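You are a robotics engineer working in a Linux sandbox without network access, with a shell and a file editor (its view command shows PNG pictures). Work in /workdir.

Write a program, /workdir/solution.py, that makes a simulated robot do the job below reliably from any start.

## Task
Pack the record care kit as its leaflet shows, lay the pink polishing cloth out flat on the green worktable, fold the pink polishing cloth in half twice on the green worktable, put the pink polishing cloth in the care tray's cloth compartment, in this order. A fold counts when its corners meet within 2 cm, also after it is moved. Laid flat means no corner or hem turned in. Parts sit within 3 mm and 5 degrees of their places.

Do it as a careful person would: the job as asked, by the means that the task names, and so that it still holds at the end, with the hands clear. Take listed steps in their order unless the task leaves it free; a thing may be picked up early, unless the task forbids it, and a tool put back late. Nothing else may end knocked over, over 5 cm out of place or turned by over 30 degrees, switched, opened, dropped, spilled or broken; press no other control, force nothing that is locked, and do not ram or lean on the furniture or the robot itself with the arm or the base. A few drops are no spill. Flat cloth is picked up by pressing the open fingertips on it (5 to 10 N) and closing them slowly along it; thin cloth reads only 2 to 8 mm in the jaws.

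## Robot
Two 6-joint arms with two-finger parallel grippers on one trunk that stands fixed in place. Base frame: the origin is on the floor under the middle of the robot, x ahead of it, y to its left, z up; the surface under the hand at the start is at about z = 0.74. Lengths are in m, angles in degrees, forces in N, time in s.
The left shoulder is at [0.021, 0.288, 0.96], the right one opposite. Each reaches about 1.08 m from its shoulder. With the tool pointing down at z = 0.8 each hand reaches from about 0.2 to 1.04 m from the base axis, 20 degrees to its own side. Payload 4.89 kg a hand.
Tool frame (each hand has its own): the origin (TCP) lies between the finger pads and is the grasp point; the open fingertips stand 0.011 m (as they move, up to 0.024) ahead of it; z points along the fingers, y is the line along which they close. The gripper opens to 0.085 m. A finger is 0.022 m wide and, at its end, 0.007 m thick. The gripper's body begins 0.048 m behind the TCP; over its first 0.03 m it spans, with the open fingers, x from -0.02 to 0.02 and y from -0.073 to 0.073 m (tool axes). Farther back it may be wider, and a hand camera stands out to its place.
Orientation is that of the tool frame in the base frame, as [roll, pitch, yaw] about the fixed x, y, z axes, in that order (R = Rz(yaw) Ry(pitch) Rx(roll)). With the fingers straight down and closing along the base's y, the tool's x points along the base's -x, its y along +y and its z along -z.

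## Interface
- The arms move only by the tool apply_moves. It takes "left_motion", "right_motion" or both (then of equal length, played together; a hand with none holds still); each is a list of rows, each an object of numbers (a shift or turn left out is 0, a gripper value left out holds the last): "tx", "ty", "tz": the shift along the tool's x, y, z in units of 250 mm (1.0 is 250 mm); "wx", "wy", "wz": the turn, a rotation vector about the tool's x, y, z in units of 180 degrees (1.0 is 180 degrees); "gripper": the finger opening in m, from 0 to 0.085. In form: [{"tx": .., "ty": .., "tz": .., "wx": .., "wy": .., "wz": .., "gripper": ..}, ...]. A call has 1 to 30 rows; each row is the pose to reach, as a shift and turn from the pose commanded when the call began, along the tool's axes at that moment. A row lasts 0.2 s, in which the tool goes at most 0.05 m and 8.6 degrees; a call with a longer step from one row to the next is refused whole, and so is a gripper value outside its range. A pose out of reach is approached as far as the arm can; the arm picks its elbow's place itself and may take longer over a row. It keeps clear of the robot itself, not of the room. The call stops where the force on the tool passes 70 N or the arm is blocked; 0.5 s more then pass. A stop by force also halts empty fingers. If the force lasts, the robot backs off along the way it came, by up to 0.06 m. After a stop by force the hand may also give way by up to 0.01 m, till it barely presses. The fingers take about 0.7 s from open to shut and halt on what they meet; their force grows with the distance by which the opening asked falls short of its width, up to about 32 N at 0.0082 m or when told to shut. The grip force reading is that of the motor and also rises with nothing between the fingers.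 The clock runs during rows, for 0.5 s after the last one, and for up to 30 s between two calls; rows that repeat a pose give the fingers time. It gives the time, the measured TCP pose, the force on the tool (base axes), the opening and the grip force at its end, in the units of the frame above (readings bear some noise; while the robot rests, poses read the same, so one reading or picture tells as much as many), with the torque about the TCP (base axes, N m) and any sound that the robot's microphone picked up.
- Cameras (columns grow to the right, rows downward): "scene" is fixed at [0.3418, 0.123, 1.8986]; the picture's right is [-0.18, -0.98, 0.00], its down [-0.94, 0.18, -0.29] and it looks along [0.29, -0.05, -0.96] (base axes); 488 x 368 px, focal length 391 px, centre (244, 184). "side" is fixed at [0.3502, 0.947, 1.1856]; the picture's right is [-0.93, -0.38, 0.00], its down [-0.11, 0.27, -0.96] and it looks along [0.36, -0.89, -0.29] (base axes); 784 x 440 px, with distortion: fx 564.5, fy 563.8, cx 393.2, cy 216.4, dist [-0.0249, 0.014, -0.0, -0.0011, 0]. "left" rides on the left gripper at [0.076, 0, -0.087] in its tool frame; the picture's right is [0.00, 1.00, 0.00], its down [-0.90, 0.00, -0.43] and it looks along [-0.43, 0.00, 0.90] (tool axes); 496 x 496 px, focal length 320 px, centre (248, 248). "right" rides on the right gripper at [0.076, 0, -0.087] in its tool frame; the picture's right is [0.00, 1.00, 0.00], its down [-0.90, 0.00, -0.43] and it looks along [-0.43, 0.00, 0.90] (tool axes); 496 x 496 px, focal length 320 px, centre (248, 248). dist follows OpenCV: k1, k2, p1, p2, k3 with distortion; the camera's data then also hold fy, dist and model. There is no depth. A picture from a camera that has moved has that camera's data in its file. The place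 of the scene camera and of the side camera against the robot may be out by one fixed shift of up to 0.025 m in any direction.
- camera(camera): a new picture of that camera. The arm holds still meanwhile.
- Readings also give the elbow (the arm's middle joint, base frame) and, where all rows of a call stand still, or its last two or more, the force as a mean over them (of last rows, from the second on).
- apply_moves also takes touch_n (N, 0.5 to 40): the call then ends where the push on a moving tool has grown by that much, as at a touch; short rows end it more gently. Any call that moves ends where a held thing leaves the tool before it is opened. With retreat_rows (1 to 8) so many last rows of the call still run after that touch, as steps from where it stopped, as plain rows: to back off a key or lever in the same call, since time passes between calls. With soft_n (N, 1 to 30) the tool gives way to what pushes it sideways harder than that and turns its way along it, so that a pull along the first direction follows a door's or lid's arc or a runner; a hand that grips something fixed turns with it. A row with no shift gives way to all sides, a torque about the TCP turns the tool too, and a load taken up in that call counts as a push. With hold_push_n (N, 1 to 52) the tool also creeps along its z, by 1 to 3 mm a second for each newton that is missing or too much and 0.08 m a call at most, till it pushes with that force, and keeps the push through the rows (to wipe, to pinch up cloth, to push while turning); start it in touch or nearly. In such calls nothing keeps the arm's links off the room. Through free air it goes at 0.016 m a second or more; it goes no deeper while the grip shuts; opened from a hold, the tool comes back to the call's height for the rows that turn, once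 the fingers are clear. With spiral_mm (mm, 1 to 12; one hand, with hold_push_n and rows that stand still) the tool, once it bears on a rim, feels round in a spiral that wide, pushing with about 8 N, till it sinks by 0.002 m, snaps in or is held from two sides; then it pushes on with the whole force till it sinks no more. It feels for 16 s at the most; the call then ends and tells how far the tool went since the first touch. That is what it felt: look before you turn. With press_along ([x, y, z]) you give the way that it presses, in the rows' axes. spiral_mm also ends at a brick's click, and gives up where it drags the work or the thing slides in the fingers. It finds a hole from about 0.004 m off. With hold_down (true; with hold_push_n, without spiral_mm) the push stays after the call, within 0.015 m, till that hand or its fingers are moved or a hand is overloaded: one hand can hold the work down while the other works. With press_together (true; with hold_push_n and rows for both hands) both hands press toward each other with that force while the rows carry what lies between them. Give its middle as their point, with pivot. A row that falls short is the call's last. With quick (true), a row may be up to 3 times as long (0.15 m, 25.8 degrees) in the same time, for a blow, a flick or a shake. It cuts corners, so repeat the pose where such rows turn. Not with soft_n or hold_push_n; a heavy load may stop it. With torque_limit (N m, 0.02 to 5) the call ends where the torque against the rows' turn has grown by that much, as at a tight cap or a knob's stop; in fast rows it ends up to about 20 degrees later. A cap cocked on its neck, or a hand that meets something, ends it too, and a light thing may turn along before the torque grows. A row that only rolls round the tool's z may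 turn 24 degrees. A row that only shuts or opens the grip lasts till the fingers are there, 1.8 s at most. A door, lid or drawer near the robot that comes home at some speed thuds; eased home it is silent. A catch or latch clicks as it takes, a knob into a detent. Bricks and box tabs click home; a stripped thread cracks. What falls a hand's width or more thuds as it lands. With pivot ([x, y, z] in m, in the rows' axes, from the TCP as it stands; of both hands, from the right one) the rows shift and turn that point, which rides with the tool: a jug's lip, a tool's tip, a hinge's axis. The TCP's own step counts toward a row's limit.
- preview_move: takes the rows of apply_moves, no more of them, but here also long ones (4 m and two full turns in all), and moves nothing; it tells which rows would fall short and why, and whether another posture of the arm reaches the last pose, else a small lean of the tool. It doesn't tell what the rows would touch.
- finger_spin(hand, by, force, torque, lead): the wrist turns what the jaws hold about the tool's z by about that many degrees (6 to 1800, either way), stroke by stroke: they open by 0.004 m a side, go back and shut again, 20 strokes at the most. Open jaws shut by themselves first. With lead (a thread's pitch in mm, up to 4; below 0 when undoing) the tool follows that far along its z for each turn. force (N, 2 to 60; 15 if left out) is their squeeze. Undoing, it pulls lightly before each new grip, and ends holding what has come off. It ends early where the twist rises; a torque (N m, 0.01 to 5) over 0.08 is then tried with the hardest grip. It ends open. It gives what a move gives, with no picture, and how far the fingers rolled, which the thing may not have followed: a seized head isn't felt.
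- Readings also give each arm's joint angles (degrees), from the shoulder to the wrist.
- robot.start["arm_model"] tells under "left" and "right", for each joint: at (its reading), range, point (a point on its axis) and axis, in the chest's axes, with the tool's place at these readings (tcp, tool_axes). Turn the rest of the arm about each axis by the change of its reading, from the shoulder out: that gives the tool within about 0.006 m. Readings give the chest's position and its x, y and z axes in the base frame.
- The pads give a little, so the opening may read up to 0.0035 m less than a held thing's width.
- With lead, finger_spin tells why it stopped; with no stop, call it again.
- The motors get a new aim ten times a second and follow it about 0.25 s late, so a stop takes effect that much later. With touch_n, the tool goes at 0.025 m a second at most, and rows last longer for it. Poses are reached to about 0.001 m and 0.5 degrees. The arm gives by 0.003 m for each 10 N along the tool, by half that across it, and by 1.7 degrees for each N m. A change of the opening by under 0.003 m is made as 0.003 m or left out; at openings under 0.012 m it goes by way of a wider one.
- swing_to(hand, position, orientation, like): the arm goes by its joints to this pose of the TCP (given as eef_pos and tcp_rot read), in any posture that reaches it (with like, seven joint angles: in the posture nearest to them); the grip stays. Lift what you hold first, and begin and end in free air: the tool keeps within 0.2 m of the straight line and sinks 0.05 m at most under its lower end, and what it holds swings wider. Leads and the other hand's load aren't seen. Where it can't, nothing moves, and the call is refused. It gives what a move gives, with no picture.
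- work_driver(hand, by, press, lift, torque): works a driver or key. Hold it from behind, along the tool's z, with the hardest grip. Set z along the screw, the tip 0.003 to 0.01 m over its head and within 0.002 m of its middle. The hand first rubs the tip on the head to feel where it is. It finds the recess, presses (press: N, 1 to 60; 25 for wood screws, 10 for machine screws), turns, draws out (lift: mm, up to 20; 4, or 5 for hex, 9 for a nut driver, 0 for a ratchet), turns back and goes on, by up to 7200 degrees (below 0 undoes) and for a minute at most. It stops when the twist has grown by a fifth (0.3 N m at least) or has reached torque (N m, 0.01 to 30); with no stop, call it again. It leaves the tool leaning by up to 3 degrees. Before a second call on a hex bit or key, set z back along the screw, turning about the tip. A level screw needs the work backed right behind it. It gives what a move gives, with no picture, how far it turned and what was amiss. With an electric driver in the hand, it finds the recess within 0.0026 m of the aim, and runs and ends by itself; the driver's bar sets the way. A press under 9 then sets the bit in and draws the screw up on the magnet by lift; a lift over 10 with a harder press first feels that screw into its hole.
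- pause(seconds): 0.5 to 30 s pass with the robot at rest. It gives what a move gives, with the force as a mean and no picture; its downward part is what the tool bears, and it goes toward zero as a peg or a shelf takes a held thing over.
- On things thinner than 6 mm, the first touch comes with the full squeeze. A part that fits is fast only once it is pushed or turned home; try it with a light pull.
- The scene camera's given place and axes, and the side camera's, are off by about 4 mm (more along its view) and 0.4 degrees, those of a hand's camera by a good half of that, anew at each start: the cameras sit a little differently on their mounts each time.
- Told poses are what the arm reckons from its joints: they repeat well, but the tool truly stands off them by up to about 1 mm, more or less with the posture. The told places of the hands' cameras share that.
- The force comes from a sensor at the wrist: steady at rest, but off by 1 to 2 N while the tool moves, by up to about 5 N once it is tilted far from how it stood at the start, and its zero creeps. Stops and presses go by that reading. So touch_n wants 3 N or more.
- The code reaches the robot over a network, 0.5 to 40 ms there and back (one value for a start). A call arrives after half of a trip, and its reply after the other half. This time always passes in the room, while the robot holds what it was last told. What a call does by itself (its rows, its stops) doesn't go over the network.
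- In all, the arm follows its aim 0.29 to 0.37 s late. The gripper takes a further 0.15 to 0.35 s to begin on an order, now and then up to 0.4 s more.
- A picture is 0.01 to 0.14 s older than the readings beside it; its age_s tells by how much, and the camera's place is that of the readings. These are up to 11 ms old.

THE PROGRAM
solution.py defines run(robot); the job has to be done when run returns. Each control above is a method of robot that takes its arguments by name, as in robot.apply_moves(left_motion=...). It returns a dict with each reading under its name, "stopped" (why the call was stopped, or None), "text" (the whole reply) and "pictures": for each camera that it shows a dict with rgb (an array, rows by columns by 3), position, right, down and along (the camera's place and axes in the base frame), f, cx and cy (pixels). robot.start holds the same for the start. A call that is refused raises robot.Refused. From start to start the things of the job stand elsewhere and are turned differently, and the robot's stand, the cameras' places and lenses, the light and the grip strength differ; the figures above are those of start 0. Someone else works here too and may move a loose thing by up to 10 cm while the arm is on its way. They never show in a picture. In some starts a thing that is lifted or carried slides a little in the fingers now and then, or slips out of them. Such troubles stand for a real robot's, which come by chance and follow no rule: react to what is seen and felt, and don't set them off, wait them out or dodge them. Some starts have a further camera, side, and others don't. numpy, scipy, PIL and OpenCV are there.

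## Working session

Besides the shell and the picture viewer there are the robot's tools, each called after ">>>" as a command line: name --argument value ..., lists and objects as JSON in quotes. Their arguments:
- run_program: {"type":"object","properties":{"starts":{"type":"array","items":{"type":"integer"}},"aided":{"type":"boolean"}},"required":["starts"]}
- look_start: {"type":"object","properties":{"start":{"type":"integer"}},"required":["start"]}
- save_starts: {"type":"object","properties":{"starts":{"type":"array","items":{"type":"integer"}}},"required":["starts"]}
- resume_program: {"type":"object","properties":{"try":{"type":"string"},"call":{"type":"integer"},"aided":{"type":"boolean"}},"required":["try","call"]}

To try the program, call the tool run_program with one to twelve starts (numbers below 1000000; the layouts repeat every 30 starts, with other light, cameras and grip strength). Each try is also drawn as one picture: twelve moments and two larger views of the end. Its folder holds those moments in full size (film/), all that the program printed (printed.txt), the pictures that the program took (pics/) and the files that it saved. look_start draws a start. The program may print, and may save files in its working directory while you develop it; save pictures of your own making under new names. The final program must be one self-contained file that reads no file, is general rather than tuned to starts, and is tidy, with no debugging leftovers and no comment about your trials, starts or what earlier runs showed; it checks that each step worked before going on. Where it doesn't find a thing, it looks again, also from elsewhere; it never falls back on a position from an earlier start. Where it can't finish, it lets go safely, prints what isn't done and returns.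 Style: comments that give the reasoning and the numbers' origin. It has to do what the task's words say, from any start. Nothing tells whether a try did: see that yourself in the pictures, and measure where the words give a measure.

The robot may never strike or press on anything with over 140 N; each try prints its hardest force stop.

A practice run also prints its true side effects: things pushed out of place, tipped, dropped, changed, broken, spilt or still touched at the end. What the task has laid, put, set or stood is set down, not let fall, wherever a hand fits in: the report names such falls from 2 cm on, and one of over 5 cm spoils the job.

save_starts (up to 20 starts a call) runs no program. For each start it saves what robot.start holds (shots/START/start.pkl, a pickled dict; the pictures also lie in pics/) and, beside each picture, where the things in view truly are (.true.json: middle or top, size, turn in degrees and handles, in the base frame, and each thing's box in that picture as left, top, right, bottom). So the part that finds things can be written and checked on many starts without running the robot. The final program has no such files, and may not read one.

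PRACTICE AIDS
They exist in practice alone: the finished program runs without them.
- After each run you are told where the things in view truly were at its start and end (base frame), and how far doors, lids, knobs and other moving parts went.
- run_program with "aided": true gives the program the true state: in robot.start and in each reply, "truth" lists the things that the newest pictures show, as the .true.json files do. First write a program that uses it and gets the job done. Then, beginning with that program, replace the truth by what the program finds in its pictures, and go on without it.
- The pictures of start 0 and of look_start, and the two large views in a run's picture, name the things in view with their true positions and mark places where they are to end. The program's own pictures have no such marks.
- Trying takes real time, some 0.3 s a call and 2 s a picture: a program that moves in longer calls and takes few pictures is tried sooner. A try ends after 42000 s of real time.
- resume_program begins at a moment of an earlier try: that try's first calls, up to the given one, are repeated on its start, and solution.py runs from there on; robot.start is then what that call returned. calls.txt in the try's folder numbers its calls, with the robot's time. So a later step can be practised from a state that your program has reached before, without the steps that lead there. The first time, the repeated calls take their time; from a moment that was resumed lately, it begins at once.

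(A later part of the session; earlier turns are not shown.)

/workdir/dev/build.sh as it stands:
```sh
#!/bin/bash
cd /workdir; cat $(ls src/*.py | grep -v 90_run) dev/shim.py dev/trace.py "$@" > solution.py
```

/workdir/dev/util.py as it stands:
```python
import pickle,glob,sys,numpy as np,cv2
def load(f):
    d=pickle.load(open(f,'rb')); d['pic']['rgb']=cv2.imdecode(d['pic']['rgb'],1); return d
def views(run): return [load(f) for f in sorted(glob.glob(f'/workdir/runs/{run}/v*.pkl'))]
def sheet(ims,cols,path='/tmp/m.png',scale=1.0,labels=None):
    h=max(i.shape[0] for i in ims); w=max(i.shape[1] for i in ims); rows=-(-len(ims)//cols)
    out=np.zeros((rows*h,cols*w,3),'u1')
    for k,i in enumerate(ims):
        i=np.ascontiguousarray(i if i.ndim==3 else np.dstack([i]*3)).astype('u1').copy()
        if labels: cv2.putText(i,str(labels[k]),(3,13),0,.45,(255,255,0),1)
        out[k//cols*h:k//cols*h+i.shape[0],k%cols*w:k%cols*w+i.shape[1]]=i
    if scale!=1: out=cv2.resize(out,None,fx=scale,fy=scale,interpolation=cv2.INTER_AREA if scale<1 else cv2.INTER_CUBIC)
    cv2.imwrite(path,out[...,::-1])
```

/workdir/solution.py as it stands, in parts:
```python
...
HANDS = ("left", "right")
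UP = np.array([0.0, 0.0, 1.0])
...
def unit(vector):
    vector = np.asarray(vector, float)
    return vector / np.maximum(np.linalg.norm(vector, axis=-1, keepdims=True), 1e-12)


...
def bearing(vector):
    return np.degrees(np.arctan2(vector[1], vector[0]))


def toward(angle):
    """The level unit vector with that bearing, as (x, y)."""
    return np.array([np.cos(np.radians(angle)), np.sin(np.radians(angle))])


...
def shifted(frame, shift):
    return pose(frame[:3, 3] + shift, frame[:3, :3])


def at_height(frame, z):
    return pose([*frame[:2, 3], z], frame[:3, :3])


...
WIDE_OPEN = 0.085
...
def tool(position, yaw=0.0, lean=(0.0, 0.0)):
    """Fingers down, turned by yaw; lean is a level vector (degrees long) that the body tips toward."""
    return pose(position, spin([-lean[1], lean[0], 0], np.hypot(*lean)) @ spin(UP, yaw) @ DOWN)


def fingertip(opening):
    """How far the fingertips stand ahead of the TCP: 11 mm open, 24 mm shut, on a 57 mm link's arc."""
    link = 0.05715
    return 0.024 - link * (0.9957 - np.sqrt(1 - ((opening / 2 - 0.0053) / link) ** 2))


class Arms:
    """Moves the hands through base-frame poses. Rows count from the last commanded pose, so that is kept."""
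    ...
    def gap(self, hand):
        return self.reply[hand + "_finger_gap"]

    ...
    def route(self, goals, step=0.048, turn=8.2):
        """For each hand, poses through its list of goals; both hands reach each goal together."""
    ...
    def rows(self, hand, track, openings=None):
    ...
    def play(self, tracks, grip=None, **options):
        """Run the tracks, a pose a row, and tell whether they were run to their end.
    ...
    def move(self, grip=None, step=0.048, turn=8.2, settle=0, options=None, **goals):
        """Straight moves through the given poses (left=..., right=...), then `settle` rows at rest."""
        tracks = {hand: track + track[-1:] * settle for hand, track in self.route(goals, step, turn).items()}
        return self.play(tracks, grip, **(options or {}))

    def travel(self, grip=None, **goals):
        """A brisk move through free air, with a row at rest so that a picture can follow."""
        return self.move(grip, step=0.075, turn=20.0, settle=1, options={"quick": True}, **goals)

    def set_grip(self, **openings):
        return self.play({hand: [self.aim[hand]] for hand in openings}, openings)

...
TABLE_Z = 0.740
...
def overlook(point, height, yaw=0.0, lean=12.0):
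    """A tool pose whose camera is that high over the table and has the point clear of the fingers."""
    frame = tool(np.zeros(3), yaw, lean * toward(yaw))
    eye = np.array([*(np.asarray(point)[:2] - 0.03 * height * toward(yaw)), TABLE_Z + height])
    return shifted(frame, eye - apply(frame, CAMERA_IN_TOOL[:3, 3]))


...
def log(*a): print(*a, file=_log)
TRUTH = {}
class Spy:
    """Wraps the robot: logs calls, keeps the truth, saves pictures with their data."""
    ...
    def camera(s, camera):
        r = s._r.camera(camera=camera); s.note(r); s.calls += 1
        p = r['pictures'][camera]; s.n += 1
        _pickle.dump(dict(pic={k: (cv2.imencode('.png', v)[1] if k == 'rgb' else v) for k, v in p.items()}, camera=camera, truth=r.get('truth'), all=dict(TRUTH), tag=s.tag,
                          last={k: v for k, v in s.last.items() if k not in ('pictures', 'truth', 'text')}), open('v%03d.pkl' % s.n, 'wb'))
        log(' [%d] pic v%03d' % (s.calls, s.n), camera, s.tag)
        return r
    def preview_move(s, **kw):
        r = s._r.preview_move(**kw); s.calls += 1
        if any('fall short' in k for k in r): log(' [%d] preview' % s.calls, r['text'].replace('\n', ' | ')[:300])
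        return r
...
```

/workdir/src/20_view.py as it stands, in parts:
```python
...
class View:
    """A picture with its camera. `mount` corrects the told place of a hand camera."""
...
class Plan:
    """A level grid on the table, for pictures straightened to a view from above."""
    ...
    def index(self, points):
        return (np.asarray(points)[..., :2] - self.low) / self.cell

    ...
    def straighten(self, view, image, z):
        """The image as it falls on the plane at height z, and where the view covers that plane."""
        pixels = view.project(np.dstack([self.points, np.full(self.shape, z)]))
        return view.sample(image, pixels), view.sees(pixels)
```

```bash
cd /workdir/dev; cat base1.py; for f in e5 e6 e7 e8; do echo "#### $f"; cat $f.py; done
```

```text
import time, pickle
import numpy as np, cv2
from scipy.spatial.transform import Rotation as Rot
np.set_printoptions(precision=4, suppress=True, linewidth=200)
def rpy(a): return Rot.from_euler('xyz', a, degrees=True).as_matrix()
def Rz(d): return Rot.from_euler('z', d, degrees=True).as_matrix()
def Ry(d): return Rot.from_euler('y', d, degrees=True).as_matrix()
def Rx(d): return Rot.from_euler('x', d, degrees=True).as_matrix()
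DOWN = np.diag([-1., 1., -1.])
TZ=0.74
_log=open('log.txt','w',buffering=1)
def log(*a): print(*a,file=_log)
def tip(g):
    return 0.024-0.05715*(np.cos(np.radians(5.3))-np.sqrt(1-((g/2-0.0053)/0.05715)**2))
class Bot:
    def __init__(s, robot):
        s.r = robot; s.last = robot.start; s.truth={}
        if 'left_eef_pos' not in s.last: s.last=robot.pause(seconds=0.5)
        s.cmd={h:s.pose(h) for h in('left','right')}; s.note(robot.start); s.n=0
    def note(s,r):
        for t in r.get('truth',[]) or []: s.truth[t['name']]=t
    def pose(s, h):
        return np.array(s.last[h+'_eef_pos']), rpy(s.last[h+'_tcp_rot'])
    def play(s, tracks, **kw):
        # tracks: hand -> list of (p,R,grip)
        n=max(len(t) for t in tracks.values())
        tracks={h:list(t)+[t[-1]]*(n-len(t)) for h,t in tracks.items()}
        for i0 in range(0,n,30):
            args={}
            for h,t in tracks.items():
                p0,R0=s.cmd[h]; rows=[]
                for p,R,g in t[i0:i0+30]:
                    d=R0.T@(np.array(p)-p0)/.25; w=Rot.from_matrix(R0.T@R).as_rotvec()/np.pi
                    row=dict(tx=d[0],ty=d[1],tz=d[2],wx=w[0],wy=w[1],wz=w[2])
                    if g is not None: row['gripper']=g
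                    rows.append({k:float(v) for k,v in row.items()})
                args[h+'_motion']=rows
            t0=time.time()
            s.last=r=s.r.apply_moves(**args,**kw)
            for h,t in tracks.items():
                p,R,g=t[i0:i0+30][-1]
                m=s.pose(h)
                if r['stopped'] or 'hold_push_n' in kw or np.linalg.norm(m[0]-p)>0.008: s.cmd[h]=(m[0],R if np.linalg.norm(Rot.from_matrix(R.T@m[1]).as_rotvec())<0.02 else m[1])
                else: s.cmd[h]=(np.array(p,float),R)
            log(' mv',len(rows),kw,'real %.1f'%(time.time()-t0),'t',r['time'],r['stopped'],[(h[0],r[h+'_eef_pos'],r[h+'_tcp_rot'],r[h+'_ft_force'],r[h+'_finger_gap'],r[h+'_grip_force']) for h in tracks], [l for l in r['text'].split('\n') if not l.startswith(('time','left','right','chest'))])
            if r['stopped']: break
        return s.last
    def line(s,a,b,n,g=None):
        rv=Rot.from_matrix(a[1].T@b[1]).as_rotvec()
        return [(a[0]+(np.array(b[0])-a[0])*i/n, a[1]@Rot.from_rotvec(rv*i/n).as_matrix(), g) for i in range(1,n+1)]
    def go(s, step=0.045, grip=None, turn=8., **kw):
        hands={h:kw.pop(h) for h in('left','right') if h in kw}
        tg={h:(s.cmd[h][0] if p is None else np.array(p,float), s.cmd[h][1] if R is None else R) for h,(p,R) in hands.items()}
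        n=max(max(np.linalg.norm(tg[h][0]-s.cmd[h][0])/step, np.degrees(Rot.from_matrix(s.cmd[h][1].T@tg[h][1]).magnitude())/turn) for h in tg)
        n=max(1,int(np.ceil(n)))
        return s.play({h:s.line(s.cmd[h],tg[h],n,grip) for h in tg},**kw)
    def grip(s,h,g,n=1):
        return s.play({h:[(*s.cmd[h],g)]*n})
    def pic(s, cam, name=None):
        r = s.r.camera(camera=cam); s.note(r)
        if name: pickle.dump(r, open(name+'.pkl','wb'))
        return r['pictures'][cam]
    def cloth(s,cam='side'):
        s.pic(cam); t=s.truth['pink polishing cloth']; log('CLOTH',t['own_corners'],t['lies_open'],t['top_z'],{k:v for k,v in t.items() if k not in('name','box','centre','corners','own_corners','lies_open','top_z')}); return np.array(t['own_corners'])
    def pinch(s,hands,g=0.04,f=7,n=2):
        s.go(**{h:([xy[0],xy[1],TZ+tip(g)+0.008],R) for h,(xy,R) in hands.items()},grip=g)
        s.play({h:[(np.array([xy[0],xy[1],TZ+tip(g)+0.001]),R,g)]*2 for h,(xy,R) in hands.items()})
        s.play({h:[(*s.cmd[h],g)]*3+[(*s.cmd[h],g*(1-(i+1)/n)) for i in range(n)] for h in hands},hold_push_n=f)

def yawR(d):
    # tool x along horizontal direction d
    return Rz(np.degrees(np.arctan2(-d[1],-d[0])))@DOWN
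def unit(v): v=np.array(v,float); return v/np.linalg.norm(v)
def tilt(d,deg):
    # lean the hand's body toward horizontal direction d
    return Rot.from_rotvec(np.radians(deg)*np.array([-d[1],d[0],0])).as_matrix()
def pinch2(b,hs,f=7):
    # hs: hand -> (xy,R,g)
    b.go(**{h:([xy[0],xy[1],TZ+0.06],R) for h,(xy,R,g) in hs.items()},grip=max(v[2] for v in hs.values()))
    b.play({h:[(np.array([xy[0],xy[1],TZ+tip(g)+dz]),R,g) for dz in (0.015,0.004,0.0,0.0)] for h,(xy,R,g) in hs.items()})
    b.play({h:[(*b.cmd[h],None),(*b.cmd[h],0)] for h in hs},hold_push_n=f)
def rect(pic,c,half=0.2,res=0.001,z=0.742):
    n=int(2*half/res); v,u=np.mgrid[:n,:n]
    P=np.stack([c[0]+half-v*res,c[1]+half-u*res,np.full(u.shape,z)],-1)-pic['position']
    d=P@pic['along']
    return cv2.remap(pic['rgb'][...,::-1].copy(),(P@pic['right']/d*pic['f']+pic['cx']-.5).astype('f4'),(P@pic['down']/d*pic['f']+pic['cy']-.5).astype('f4'),cv2.INTER_CUBIC)
def top(b,c,name,half=0.17):
    b.go(left=([c[0]+0.1,c[1],0.97],Ry(15)@DOWN),right=([c[0],c[1]-0.35,0.95],DOWN),grip=0.085)
    C=b.cloth('left'); cv2.imwrite(name+'.png',rect(b.pic('left'),c,half,half/250)); return C
def straddle(C,k,c,lean=0,flip=False):
    a=unit((C[(k+1)%4]-C[k])[:2])+unit((C[k-1]-C[k])[:2]); d=-unit(a)
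    R=tilt(d,lean)@yawR(-d if flip else d)
    return C[k,:2]-c*d,R,2*(c+0.011)+0.012
def pinch3(b,hs,f=6):
    def tcp(xy,R,g,dz): return np.array([xy[0],xy[1],TZ+dz+0.011*abs(R[2,0])])-R[:,2]*tip(g)
    b.go(**{h:(tcp(xy,R,g,0.035),R) for h,(xy,R,g) in hs.items()},grip=max(v[2] for v in hs.values()))
    b.play({h:[(tcp(xy,R,g,dz),R,g) for dz in (0.015,0.004,-0.0005,-0.0005)] for h,(xy,R,g) in hs.items()})
    b.play({h:[(*b.cmd[h],None),(*b.cmd[h],0)] for h in hs},hold_push_n=f)
def rel(b,C,ks):
    for h,k in ks.items():
        p,R=b.pose(h); log('   REL',h,((C[k]-p)@R*1000).round(),'gap',b.last[h+'_finger_gap'])
def fold(b,ends,height,n=12,dyaw={},stop=None):
    hs=list(ends); R0={h:b.cmd[h][1] for h in hs}; a={h:b.cmd[h][0].copy() for h in hs}
    def arc(ts):
        return {h:[(a[h]+(np.array(ends[h])-a[h])*(1-np.cos(t))/2+[0,0,height*np.sin(t)],Rz(dyaw.get(h,0)*t/np.pi)@R0[h],None) for t in ts] for h in hs}
    ts=np.linspace(0,np.pi,n+1)
    if stop:
        b.play(arc(ts[1:stop])); b.cloth('left'); b.pic('right')
    b.play(arc(ts[stop or 1:]))
#### e5
def pinch2(b,hs,g=0.036,f=7,mid=(0.018,)):
    b.go(**{h:([xy[0],xy[1],TZ+tip(g)+0.012],R) for h,(xy,R) in hs.items()},grip=g)
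    b.play({h:[(np.array([xy[0],xy[1],TZ+tip(g)-0.001]),R,g)]*2 for h,(xy,R) in hs.items()})
    b.play({h:[(*b.cmd[h],g)]+[(*b.cmd[h],m) for m in mid]+[(*b.cmd[h],0)] for h in hs},hold_push_n=f)
def run(robot):
    b = Bot(robot)
    C=b.cloth(); cen=np.array(b.truth['pink polishing cloth']['centre']); tb=np.array(b.truth['green worktable']['top'])
    W=tb+[-0.12,0.43,0]
    todo={'left':0,'right':3}
    for it,off in enumerate((0.006,0.012,0.0)):
        hs={}
        for h,k in todo.items():
            d=unit((C[k]-cen)[:2]); p=C[k,:2]-off*d
            e=np.array([-d[1],d[0]]); e=e if e@([-1,0] if h=='left' else [0,-1])>0 else -e
            hs[h]=(p,yawR(e))
        b.go(**{h:([p[0],p[1],0.85],R) for h,(p,R) in hs.items()},grip=0.036)
        pinch2(b,hs)
        C=b.cloth('left');b.pic('right')
        todo={h:k for h,k in todo.items() if b.last[h+'_finger_gap']<0.001}
        if not todo: break
        b.go(**{h:(b.cmd[h][0]+[0,0,0.06],None) for h in todo},grip=0.036); C=b.cloth('left')
    else: return
    b.go(**{h:(b.cmd[h][0]+[0,0,0.13],None) for h in b.cmd})
    Rl,Rr=yawR([-1,-1]),yawR([1,-1])
    Rl,Rr=DOWN,Rz(90)@DOWN
    def both(x,z,w,T=np.eye(3),**kw): return b.go(left=([x,W[1]+w/2,z],T@Rl),right=([x,W[1]-w/2,z],T@Rr),**kw)
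    both(W[0]+0.15,1.06,0.22)
    b.cloth('side')
    both(W[0]+0.15,1.06,0.26,touch_n=3,step=0.005)
    b.cloth('side'); b.pic('scene')
    w=min(0.245,np.linalg.norm(b.cmd['left'][0]-b.cmd['right'][0])-0.005)
    both(W[0]+0.2,1.0,w)
    both(W[0]-0.11,0.770,w,step=0.03)
    b.cloth('side')
    b.play({h:[(*b.cmd[h],0.036)] for h in('left','right')})
    both(W[0]-0.11,0.83,w)
    b.go(left=([W[0],W[1],1.02],Ry(15)@DOWN),right=([W[0],W[1]-0.4,1.0],DOWN))
    b.cloth('left'); b.pic('side')
#### e6
def run(robot):
    b = Bot(robot)
    C=b.cloth(); cen=C.mean(0)
    cv2.imwrite('r0.png',rect(b.pic('left'),cen,0.17,0.17/250))
    dl=unit((C[1]-cen)[:2]); dr=unit((C[2]-cen)[:2])
    hs={'left':(C[1,:2]-0.003*dl,yawR([-1,1]),0.02),'right':(C[2,:2]-0.005*dr,yawR([1,-1]),0.03)}
    pinch2(b,hs)
    b.cloth('left'); b.pic('right')
    a={h:b.cmd[h][0].copy() for h in hs}
    e={'left':np.array([0.378,0.372,0.772]),'right':np.array([0.378,0.135,0.772])}
    def arc(ts): return {h:[(a[h]+(e[h]-a[h])*(1-np.cos(t))/2+[0,(-0.008 if h=='left' else 0.008)*np.sin(t),0.085*np.sin(t)],b.cmd[h][1],None) for t in ts] for h in hs}
    ts=np.linspace(0,np.pi,13)
    b.play(arc(ts[1:7])); b.cloth('side'); b.pic('left'); b.pic('right')
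    b.play(arc(ts[7:])); b.cloth('side'); b.pic('left'); b.pic('right')
    b.play({h:[(*b.cmd[h],0.02)] for h in hs}); b.cloth('left')
    b.go(**{h:(b.cmd[h][0]+[0,0,0.05],None) for h in hs})
    top(b,cen-[0.06,0,0],'r1')
#### e7
def run(robot):
    b = Bot(robot)
    C=b.cloth(); cen=C.mean(0)
    for ks,par in (({'left':1,'right':2},{'left':(0.010,0),'right':(0.015,0)}),({'left':0,'right':3},{'left':(0.007,0),'right':(0.010,25)})):
        hs={h:straddle(C,k,*par[h]) for h,k in ks.items()}
        pinch3(b,hs); C=b.cloth('left'); rel(b,C,ks)
        a={h:b.cmd[h][0].copy() for h in hs}
        b.go(**{h:(a[h]+[0,0,0.04],None) for h in hs}); C=b.cloth('side'); rel(b,C,ks); b.pic('left'); b.pic('right')
        b.go(**{h:(a[h]+[*(0.006*unit((a[h]-cen)[:2])),0.003],None) for h in hs})
        b.play({h:[(*b.cmd[h],0.05)] for h in hs})
        b.go(**{h:(a[h]+[0,0,0.06],None) for h in hs}); C=b.cloth('side')
    ks={'left':1,'right':2}
    hs={h:straddle(C,k,0.010) for h,k in ks.items()}
    pinch3(b,hs); C=b.cloth('left'); rel(b,C,ks)
    if min(b.last[h+'_finger_gap'] for h in hs)<0.0007: return
    R0={h:b.cmd[h][1] for h in hs}
    a={h:b.cmd[h][0]+R0[h][:,2]*0.024 for h in hs}
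    e={'left':np.array([C[0,0]+0.005,a['left'][1],0.755]),'right':np.array([C[3,0]+0.005,a['right'][1],0.755])}
    def arc(ts):
        out={}
        for h in hs:
            out[h]=[]
            for t in ts:
                u=(1-np.cos(t))/2; R=tilt([-1,0],40*t/np.pi)@R0[h]
                out[h].append((a[h]+(e[h]-a[h])*u+[0,0,0.09*np.sin(t)]-R[:,2]*0.024,R,None))
        return out
    ts=np.linspace(0,np.pi,13)
    b.play(arc(ts[1:7])); b.cloth('side')
    b.play(arc(ts[7:])); b.cloth('side'); b.pic('left'); b.pic('right')
    b.play({h:[(*b.cmd[h],0.02)] for h in hs}); b.cloth('left')
    b.go(**{h:(b.cmd[h][0]+[-0.02,0,0.04],None) for h in hs})
    top(b,cen-[0.06,0,0],'r1')
#### e8
def run(robot):
    b = Bot(robot)
    C=b.cloth(); cen=C.mean(0)
    ks={'left':1,'right':2}
    hs={h:straddle(C,k,0.008,flip=True) for h,k in ks.items()}
    pinch3(b,hs); C1=b.cloth('left'); rel(b,C1,ks)
    if min(b.last[h+'_finger_gap'] for h in hs)<0.0007: return
    y={h:b.cmd[h][0][1] for h in hs}
    fold(b,{'left':[0.381,y['left'],0.772],'right':[0.381,y['right'],0.772]},0.085,dyaw={'right':-90},stop=8)
    b.cloth('left'); b.pic('right')
    b.play({h:[(*b.cmd[h],0.02)] for h in hs}); b.cloth('left');b.pic('right')
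    b.go(**{h:(b.cmd[h][0]+[0,0,0.045],None) for h in hs})
    C=top(b,cen-[0.06,0,0],'r1')
```

```bash
cd /workdir/dev; python - <<'E'
import json,glob,numpy as np,cv2,pickle
from lib import *
ims=[];lab=[]
for s in range(30):
    f=glob.glob(f'/workdir/shots/{s}/pics/*scene*.true.json')[0]; t=json.load(open(f))
    q=[q for q in t if 'pink' in q['name']][0]; tb=[q for q in t if 'worktable' in q['name']][0]
    if s==0: print(q,tb)
    st=pickle.load(open(f'/workdir/shots/{s}/start.pkl','rb')); V=View(st['pictures']['scene'])
    c=np.array(q['centre'][:2]); pl=Plan(c-.17,c+.17,.0014); im,_=pl.straighten(V,V.rgb,.75)
    im=im.clip(0,255).astype('u1').copy()
    for k in q['own_corners'] if 'own_corners' in q else q['corners']:
        i=pl.index(k); cv2.circle(im,(int(i[1]),int(i[0])),4,(0,255,255) if k[2]<.745 else (255,255,0),1)
    ims.append(im[::-1,::-1]); lab.append('%d %s'%(s,c.round(2)))
    print(s,c,tb.get('top') or tb.get('centre'),end=' | ')
sheet(ims,6,labels=lab)
E
```

```text
Traceback (most recent call last):
  File "<stdin>", line 6, in <module>
TypeError: string indices must be integers, not 'str'
```

```bash
cd /workdir/dev; cat ../t1.py | head -20; python - <<'E'
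import json,glob
f=glob.glob(f'/workdir/shots/0/pics/*scene*.true.json')[0]; t=json.load(open(f)); print(type(t), list(t)[:5])
E
```

```text
import json,pickle,glob
import numpy as np
def truth(s):
    th={}
    for f in glob.glob(f'shots/{s}/pics/*.true.json'):
        for t in json.load(open(f))['things']: th[t['name']]=t
    return th
if __name__=='__main__':
  names=set()
  for s in range(30):
    th=truth(s); names|=set(th)
    tr=th['record care tray']; c=np.array(tr['centre'])
    d=pickle.load(open(f'shots/{s}/start.pkl','rb'))
    print('---',s,'tray',tr['centre'],tr['yaw'],'table',th['green worktable']['top'],th['green worktable']['yaw'],'board',(th.get('beige work board',{}).get('centre'),th.get('beige work board',{}).get('yaw')))
    cl=th['pink polishing cloth']; print('    cloth',cl['centre'],cl['lies_open'],cl['top_z'])
    for n,t in th.items():
        if t.get('tilt',0): print('    ',n,t['centre'],t['size'],t['yaw'],'tilt',t['tilt'],t['foot_top_z'])
  print(names)
<class 'dict'> ['time_s', 'things']
```

```bash
cd /workdir/dev; cat > c0.py <<'E'
import json,glob,numpy as np,cv2,pickle
from lib import *
ims=[];lab=[]
for s in range(30):
    th={}
    for f in glob.glob(f'/workdir/shots/{s}/pics/*.true.json'):
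        for t in json.load(open(f))['things']: th[t['name']]=t
    q=th['pink polishing cloth']; tb=th['green worktable']
    if s==0: print(q,tb)
    st=pickle.load(open(f'/workdir/shots/{s}/start.pkl','rb')); V=View(st['pictures']['scene'])
    c=np.array(q['centre'][:2]); pl=Plan(c-.17,c+.17,.0014); im,_=pl.straighten(V,V.rgb,.75)
    im=im.clip(0,255).astype('u1').copy()
    for k in q['own_corners']:
        i=pl.index(k); cv2.circle(im,(int(i[1]),int(i[0])),4,(0,255,255) if k[2]<.745 else (255,255,0),1)
    ims.append(im[::-1,::-1]); lab.append('%d %s'%(s,c.round(2)))
    print(s,c,tb.get('top')[:2],end=' | ')
sheet(ims,6,labels=lab)
E
python c0.py
```

```text
{'name': 'pink polishing cloth', 'centre': [0.774, 0.306, 0.758], 'corners': [[0.692, 0.246, 0.753], [0.762, 0.194, 0.747], [0.841, 0.379, 0.745], [0.811, 0.411, 0.741]], 'top_z': 0.793, 'own_corners': [[0.811, 0.411, 0.741], [0.788, 0.335, 0.741], [0.833, 0.23, 0.741], [0.701, 0.235, 0.772]], 'lies_open': 0.26, 'box': [286, 266, 369, 337]} {'name': 'green worktable', 'top': [0.72, -0.18, 0.74], 'size': [1.38, 0.64], 'yaw': -90.0}
0 [0.774 0.306] [0.72, -0.18] | 1 [0.75  0.341] [0.72, -0.18] | 2 [0.798 0.383] [0.77, -0.13] | 3 [0.74  0.424] [0.72, -0.13] | 4 [0.644 0.416] [0.62, -0.08] | 5 [0.65  0.363] [0.62, -0.13] | 6 [0.646 0.368] [0.57, -0.18] | 7 [0.834 0.44 ] [0.72, -0.08] | 8 [0.675 0.321] [0.62, -0.18] | 9 [0.631 0.319] [0.62, -0.23] | 10 [0.752 0.314] [0.67, -0.23] | 11 [0.63  0.334] [0.62, -0.23] | 12 [0.549 0.414] [0.57, -0.13] | 13 [0.679 0.285] [0.67, -0.23] | 14 [0.677 0.337] [0.62, -0.18] | 15 [0.701 0.292] [0.67, -0.23] | 16 [0.897 0.384] [0.77, -0.18] | 17 [0.562 0.341] [0.57, -0.23] | 18 [0.684 0.341] [0.62, -0.18] | 19 [0.718 0.453] [0.67, -0.08] | 20 [0.768 0.384] [0.77, -0.18] | 21 [0.772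 0.362] [0.72, -0.13] | 22 [0.752 0.372] [0.67, -0.18] | 23 [0.735 0.251] [0.62, -0.28] | 24 [0.692 0.345] [0.67, -0.23] | 25 [0.691 0.396] [0.67, -0.18] | 26 [0.634 0.338] [0.62, -0.23] | 27 [0.692 0.347] [0.67, -0.18] | 28 [0.744 0.413] [0.67, -0.13] | 29 [0.683 0.296] [0.62, -0.28] | 
```

View /tmp/m.png

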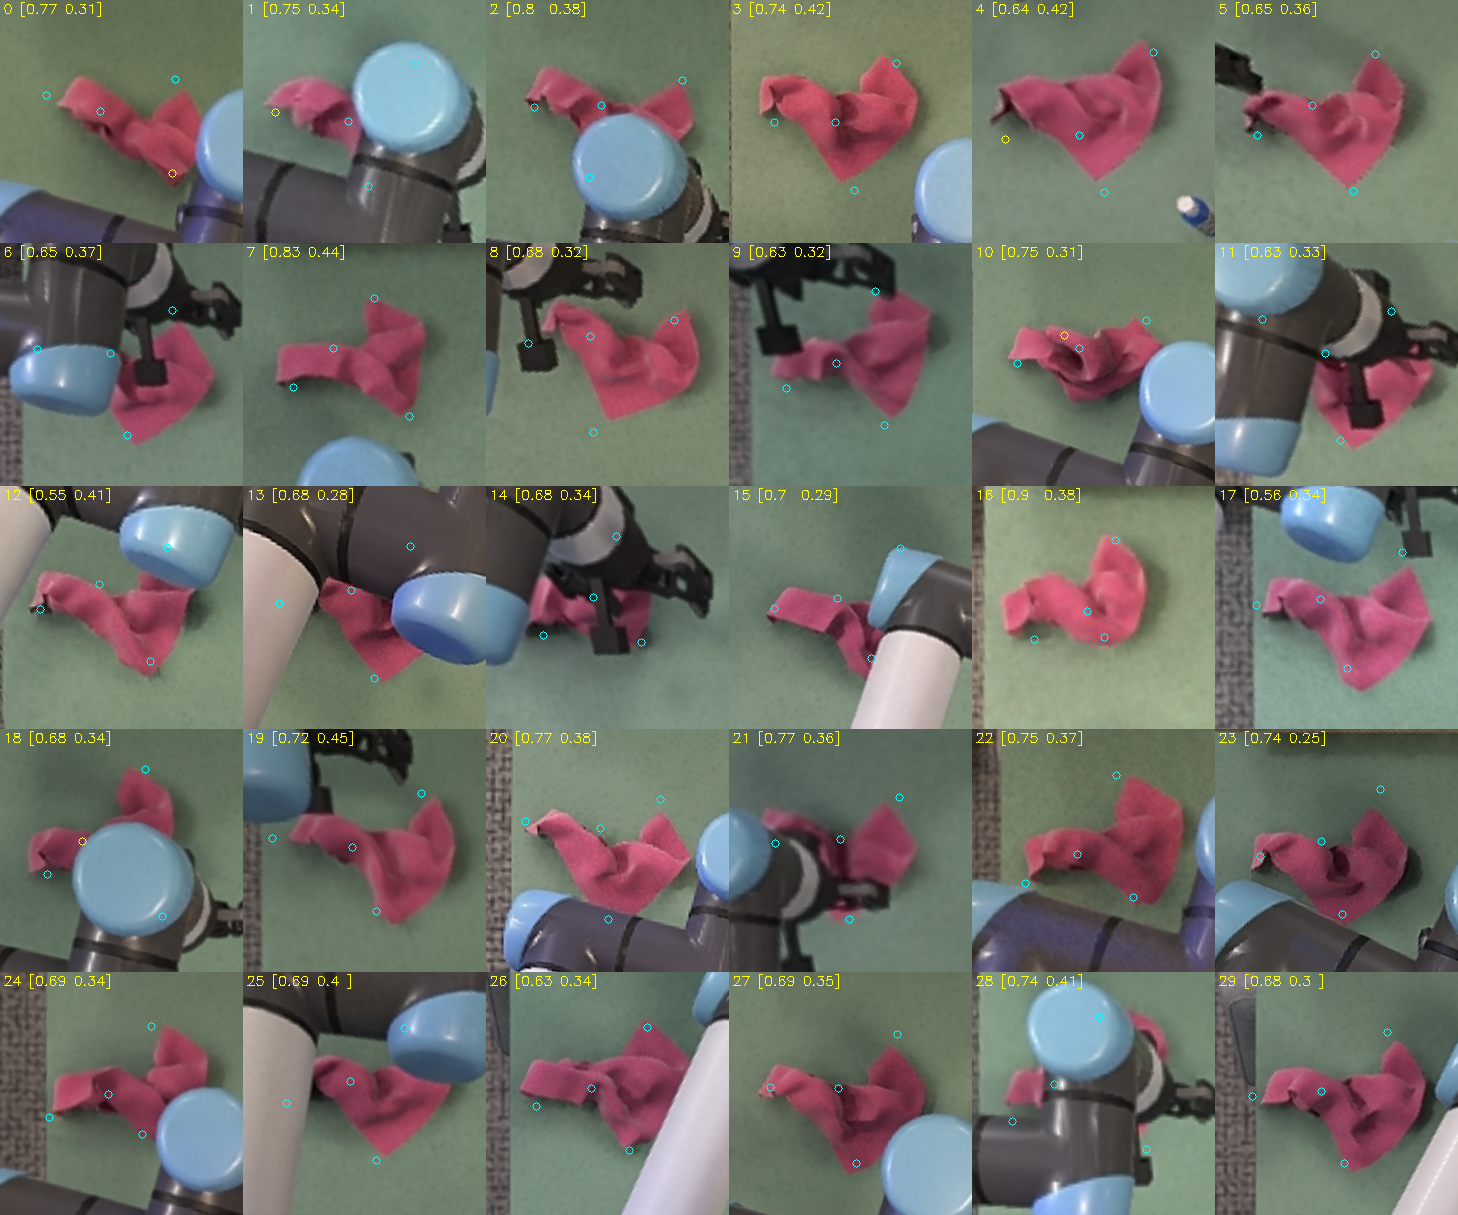

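```bash
cd /workdir; ls runs/011_start18 runs/011_start18/pics runs/008_start18/pics; grep CLOTH runs/011_start18/log.txt; tail -25 runs/011_start18/calls.txt | cut -c1-150; cd dev; python - <<'E'
from util import *
fs=sorted(glob.glob('/workdir/runs/011_start18/pics/*.png'))
ims=[cv2.imread(f)[...,::-1] for f in fs]+[cv2.imread('/workdir/runs/011_start18/r1.png')[...,::-1]]
ims=[i[:496,:496] for i in ims][-9:]
sheet(ims,3,labels=[f[-14:] for f in fs][-8:]+['r1'])
E
```

```text
runs/008_start18/pics:
000_left.json
000_left.png
000_right.json
000_right.png
000_scene.json
000_scene.png
000_side.json
000_side.png
001_side.json
001_side.png
008_left.json
008_left.png
009_right.json
009_right.png
012_side.json
012_side.png
014_side.json
014_side.png
015_scene.json
015_scene.png
018_side.json
018_side.png
023_left.json
023_left.png
024_side.json
024_side.png

runs/011_start18:
calls.txt
film
film.png
log.txt
pics
printed.txt
r1.png
solution.py

runs/011_start18/pics:
027_side.json
027_side.png
028_side.json
028_side.png
033_left.json
033_left.png
035_left.json
035_left.png
036_right.json
036_right.png
038_left.json
038_left.png
039_right.json
039_right.png
041_left.json
041_left.png
042_right.json
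042_right.png
046_left.json
046_left.png
047_left.json
047_left.png
CLOTH [[0.378, 0.373, 0.742], [0.625, 0.381, 0.741], [0.631, 0.125, 0.741], [0.381, 0.146, 0.741]] 0.96 0.754 {}
CLOTH [[0.377, 0.377, 0.742], [0.617, 0.372, 0.741], [0.619, 0.138, 0.741], [0.382, 0.143, 0.741]] 0.91 0.757 {}
CLOTH [[0.374, 0.378, 0.741], [0.466, 0.373, 0.826], [0.474, 0.141, 0.826], [0.382, 0.143, 0.741]] 0.49 0.842 {}
CLOTH [[0.372, 0.378, 0.741], [0.382, 0.372, 0.77], [0.395, 0.139, 0.772], [0.382, 0.143, 0.741]] 0.42 0.788 {}
CLOTH [[0.372, 0.381, 0.741], [0.339, 0.378, 0.763], [0.329, 0.137, 0.747], [0.379, 0.135, 0.741]] 0.56 0.763 {}
CLOTH [[0.372, 0.381, 0.741], [0.339, 0.378, 0.763], [0.329, 0.137, 0.748], [0.379, 0.135, 0.741]] 0.56 0.763 {}
15 21.6 s apply_moves
16 21.6 s camera
17 23.1 s apply_moves
18 24.2 s apply_moves
19 27.3 s apply_moves
20 27.3 s camera
21 27.3 s camera
22 27.4 s camera
23 30.1 s apply_moves
24 31.5 s apply_moves
25 34.0 s apply_moves
26 34.0 s camera
27 36.1 s apply_moves
28 36.1 s camera
29 36.1 s camera
30 37.6 s apply_moves
31 37.6 s camera
32 37.7 s camera
33 39.0 s apply_moves
34 39.0 s camera
35 39.0 s camera
36 40.1 s apply_moves
37 44.1 s apply_moves
38 44.2 s camera
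39 44.2 s camera
```

View /tmp/m.png

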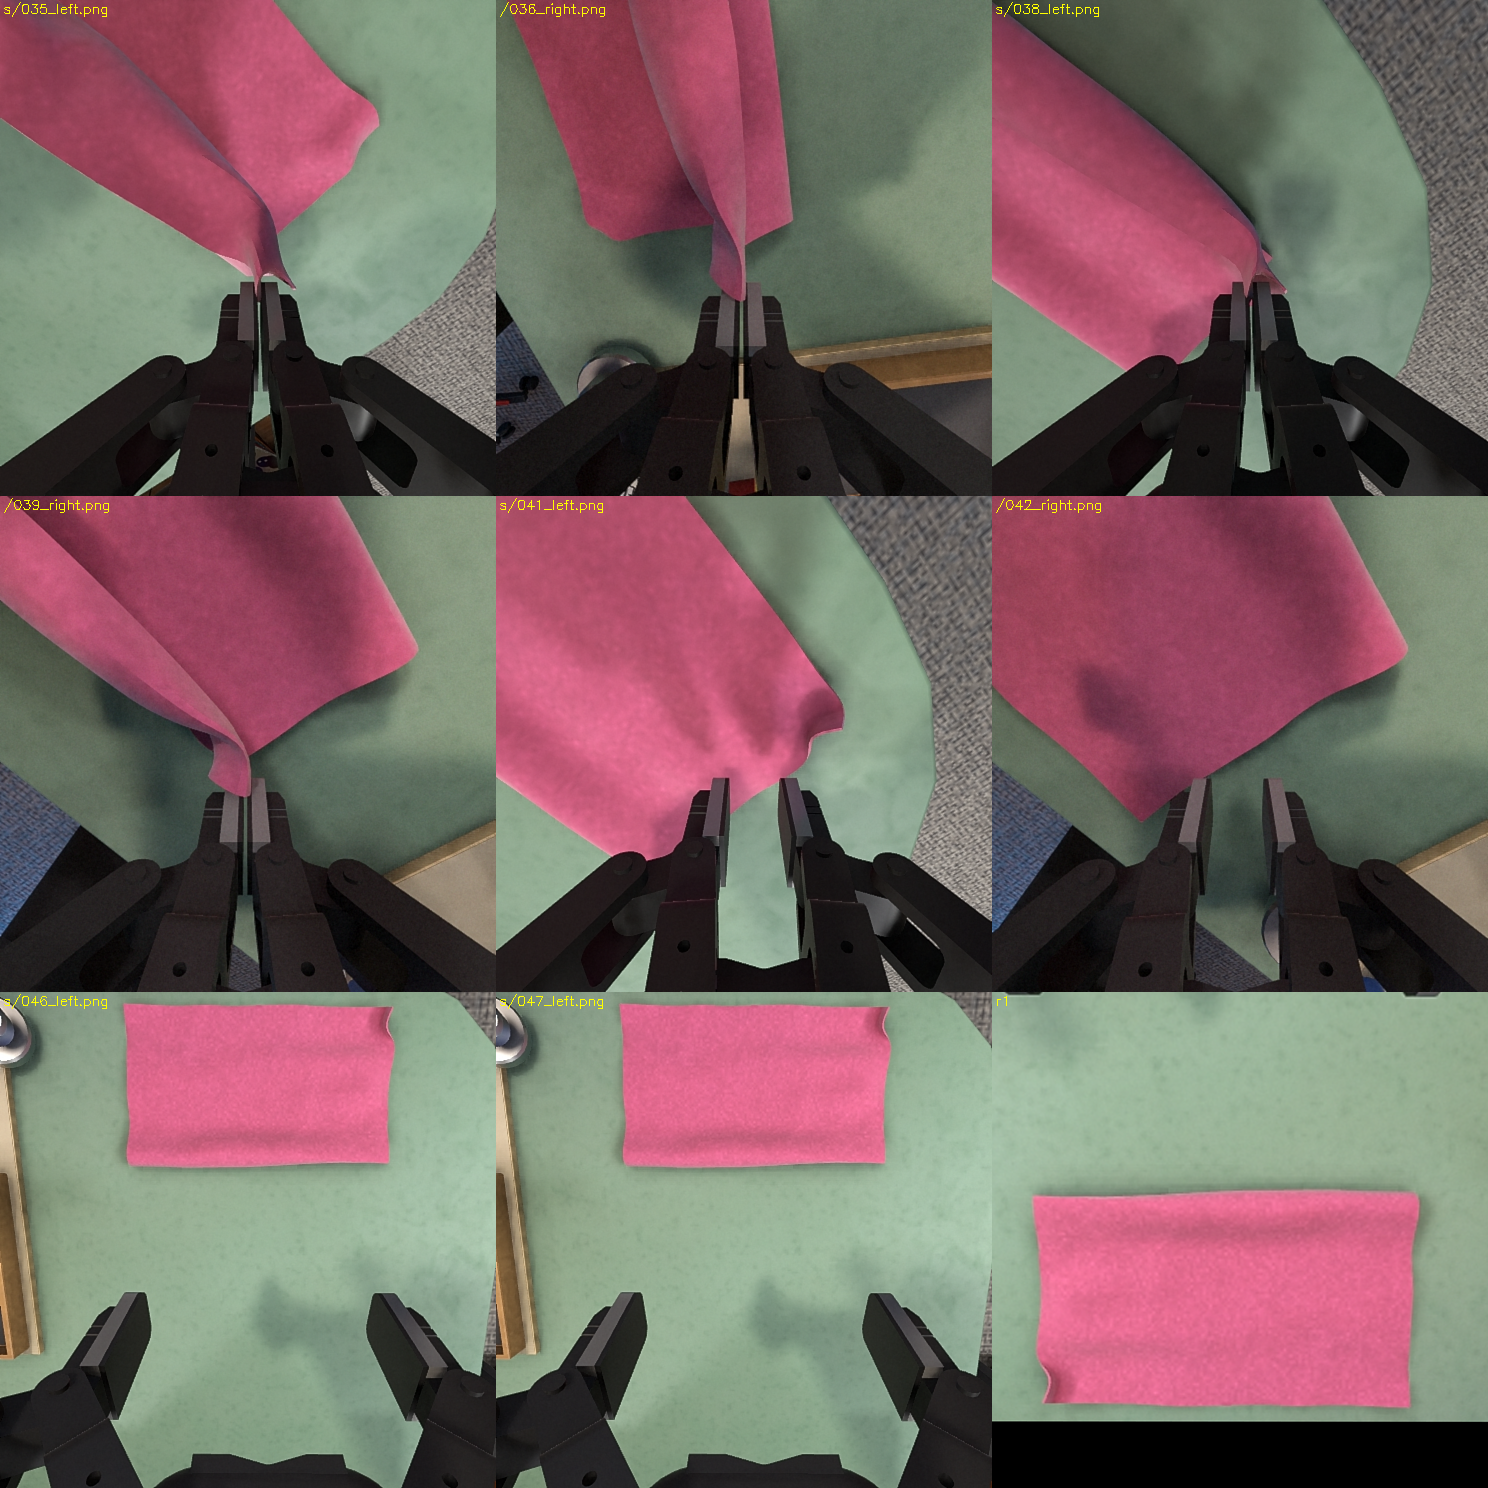

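```bash
cd /workdir/dev; cat > cx.py <<'E'

# ---- cloth experiment helpers
def cloth(r, cam='side', tag=''):
    r.tag = tag; r.camera(cam); t = TRUTH['pink polishing cloth']; C = np.array(t['own_corners'])
    log('CLOTH', tag, (C * 1000).round().astype(int).tolist(), t['lies_open'], t['top_z'], {k: v for k, v in t.items() if k not in ('name', 'box', 'centre', 'corners', 'own_corners', 'lies_open', 'top_z')})
    return C
def tips(xy, z, yaw, g, lean=(0, 0)):
    f = tool([xy[0], xy[1], z], yaw, lean); return shifted(f, -f[:3, 2] * fingertip(g) + UP * 0.011 * abs(f[2, 0]))
def pinch(a, spots, force=6, slow=0.0, z=TABLE_Z):
    "spots: hand -> (xy, yaw, g, lean)"
    g = {h: s[2] for h, s in spots.items()}
    at = lambda dz: {h: tips(s[0], z + dz, s[1], s[2], s[3] if len(s) > 3 else (0, 0)) for h, s in spots.items()}
    ok = a.move(grip=g, **{h: [at(0.08)[h], at(0.03)[h]] for h in spots})
    ok = ok and a.play({h: [at(dz)[h] for dz in (0.015, 0.004, -0.0005, -0.0005)] for h in spots})
    steps = [None, None] + ([float(v) for v in np.arange(max(g.values()) - slow, 0.0119, -slow)] if slow else []) + [0.0]
    a.play({h: [a.aim[h]] * len(steps) for h in spots}, {h: steps for h in spots}, hold_push_n=force)
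    log('PINCH', ok, {h: a.gap(h) for h in spots})
    return all(a.gap(h) > 0.0007 for h in spots)
def why(a, **g):
    tr = a.route(g, step=0.25, turn=60.0)
    t = a.robot._r.preview_move(**{h + '_motion': a.rows(h, k) for h, k in tr.items()})['text']
    return '.' if 'fall short' not in t else 'B' if 'body' in t else 'A' if 'other' in t else 'x', t
def topview(r, a, c, tag, hand='left'):
    other = {'left': 'right', 'right': 'left'}[hand]
    a.move(**{h: at_height(a.aim[h], max(0.86, a.aim[h][2, 3])) for h in HANDS})
    a.travel(grip={hand: WIDE_OPEN}, **{hand: overlook(c, 0.33), other: tool([c[0], c[1] + (0.38 if other == 'left' else -0.38), 0.98])})
    return cloth(r, hand, tag)
E
cat > x1.py <<'E'
def run(robot):
    r = Spy(robot); a = Arms(r); C = cloth(r, tag='start'); c = C.mean(0)
    a.move(**{h: at_height(a.aim[h], 0.9) for h in HANDS})
    shown = 0
    for name, d in (('y', 90), ('y+20', 110), ('y+45', 135), ('x leftfar', 0), ('x leftnear', 180), ('y-45', 45)):
        u = toward(d)
        for sep in (0.11, 0.24):
            out = ''
            for lean in (0, 8, 15, 22, 30):
                for dy in (45, -45):
                    yl, yr = d + 180 + dy, d - dy
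                    L, R = tips(c[:2] + u * sep / 2, 0.75, yl, 0.03, lean * u), tips(c[:2] - u * sep / 2, 0.75, yr, 0.03, -lean * u)
                    k, t = why(a, left=[shifted(L, [*u * .1, .1]), L], right=[shifted(R, [*-u * .1, .1]), R]); out += k
                    if k != '.' and shown < 2: log(t); shown += 1
                out += ' '
            log('REACH', name, sep, out)
    ml, mr = (C[0] + C[1])[:2] / 2, (C[2] + C[3])[:2] / 2; u = unit(ml - mr)
    if not pinch(a, {'left': (ml - 0.009 * u, bearing(-u), 0.036), 'right': (mr + 0.009 * u, bearing(u), 0.036)}, 7, 0.006): 
        cloth(r, 'left', 'failed'); cloth(r, 'right'); return
    cloth(r, 'left', 'pinched'); cloth(r, 'right')
    P = {h: a.aim[h] for h in HANDS}
    a.move(step=0.03, **{h: shifted(P[h], [0, 0, 0.14]) for h in HANDS}); cloth(r, 'side', 'lifted')
    a.move(step=0.02, **{h: [shifted(P[h], [0.05, 0, 0.10]), shifted(P[h], [0.10, 0, 0.05]), shifted(P[h], [0.13, 0, 0.006])] for h in HANDS}); cloth(r, 'side', 'laid')
    a.set_grip(left=0.025, right=0.025)
    C = topview(r, a, c[:2] + [0.07, 0], 'fold1'); cloth(r)
E
./build.sh dev/cx.py dev/x1.py; cd ..; python -m py_compile solution.py
```

```text
(no output)
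```

>>> resume_program --try "008_start18" --call 21 --aided true

```text
start 18: the program ran to its end; ended at 52 s after 136 calls; force stops 0; side effects: none; picture: runs/018_start18/film.png
truly, at the start (base frame, m): record care tray middle [0.577, -0.2, 0.761], turned -90.0 degrees; blue cleaner bottle middle [0.342, -0.064, 0.796], turned 169.0 degrees; orange cleaner bottle middle [0.43, -0.385, 0.776], turned -93.0 degrees; yellow stylus brush middle [0.456, -0.088, 0.774], turned -86.0 degrees; silver record weight middle [0.357, 0.027, 0.767], turned 42.0 degrees; black stylus scale middle [0.365, -0.433, 0.758], turned -65.0 degrees; walnut record brush middle [0.365, -0.24, 0.765], turned -94.0 degrees; green bubble level middle [0.365, -0.125, 0.76], turned -91.0 degrees; brass spindle adapter middle [0.43, -0.31, 0.765], turned -88.0 degrees; red stylus box middle [0.43, -0.148, 0.762], turned -85.0 degrees; purple stylus gel pot middle [0.433, -0.232, 0.762], turned -95.0 degrees; pink polishing cloth middle [0.684, 0.341, 0.757], its own corners [[0.651, 0.445, 0.741], [0.697, 0.396, 0.748], [0.798, 0.308, 0.741], [0.592, 0.284, 0.741]], 34% lying open; green worktable top [0.62, -0.18, 0.74], turned -90.0 degrees; care tray's cloth compartment top [0.577, -0.079, 0.755], turned -90.0 degrees; beige work board middle [0.505, -0.2, 0.744], turned -90.0 degrees
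truly, at the end (base frame, m): record care tray middle [0.577, -0.2, 0.761], turned -90.0 degrees; blue cleaner bottle middle [0.342, -0.064, 0.796], turned 169.0 degrees; orange cleaner bottle middle [0.43, -0.385, 0.776], turned -93.0 degrees; yellow stylus brush middle [0.456, -0.088, 0.774], turned -86.0 degrees; silver record weight middle [0.357, 0.027, 0.767], turned 42.0 degrees; black stylus scale middle [0.365, -0.433, 0.758], turned -65.0 degrees; walnut record brush middle [0.365, -0.24, 0.765], turned -94.0 degrees; green bubble level middle [0.365, -0.125, 0.76], turned -91.0 degrees; brass spindle adapter middle [0.43, -0.31, 0.765], turned -88.0 degrees; red stylus box middle [0.43, -0.148, 0.762], turned -85.0 degrees; purple stylus gel pot middle [0.433, -0.232, 0.762], turned -95.0 degrees; pink polishing cloth middle [0.594, 0.253, 0.745], its own corners [[0.522, 0.371, 0.741], [0.546, 0.377, 0.741], [0.553, 0.12, 0.742], [0.54, 0.144, 0.741]], 50% lying open; green worktable top [0.62, -0.18, 0.74], turned -90.0 degrees; care tray's cloth compartment top [0.577, -0.079, 0.755], turned -90.0 degrees; beige work board middle [0.505, -0.2, 0.744], turned -90.0 degrees; care kit leaflet middle [1.008, 0.253, 0.975], turned -91.0 degrees
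```

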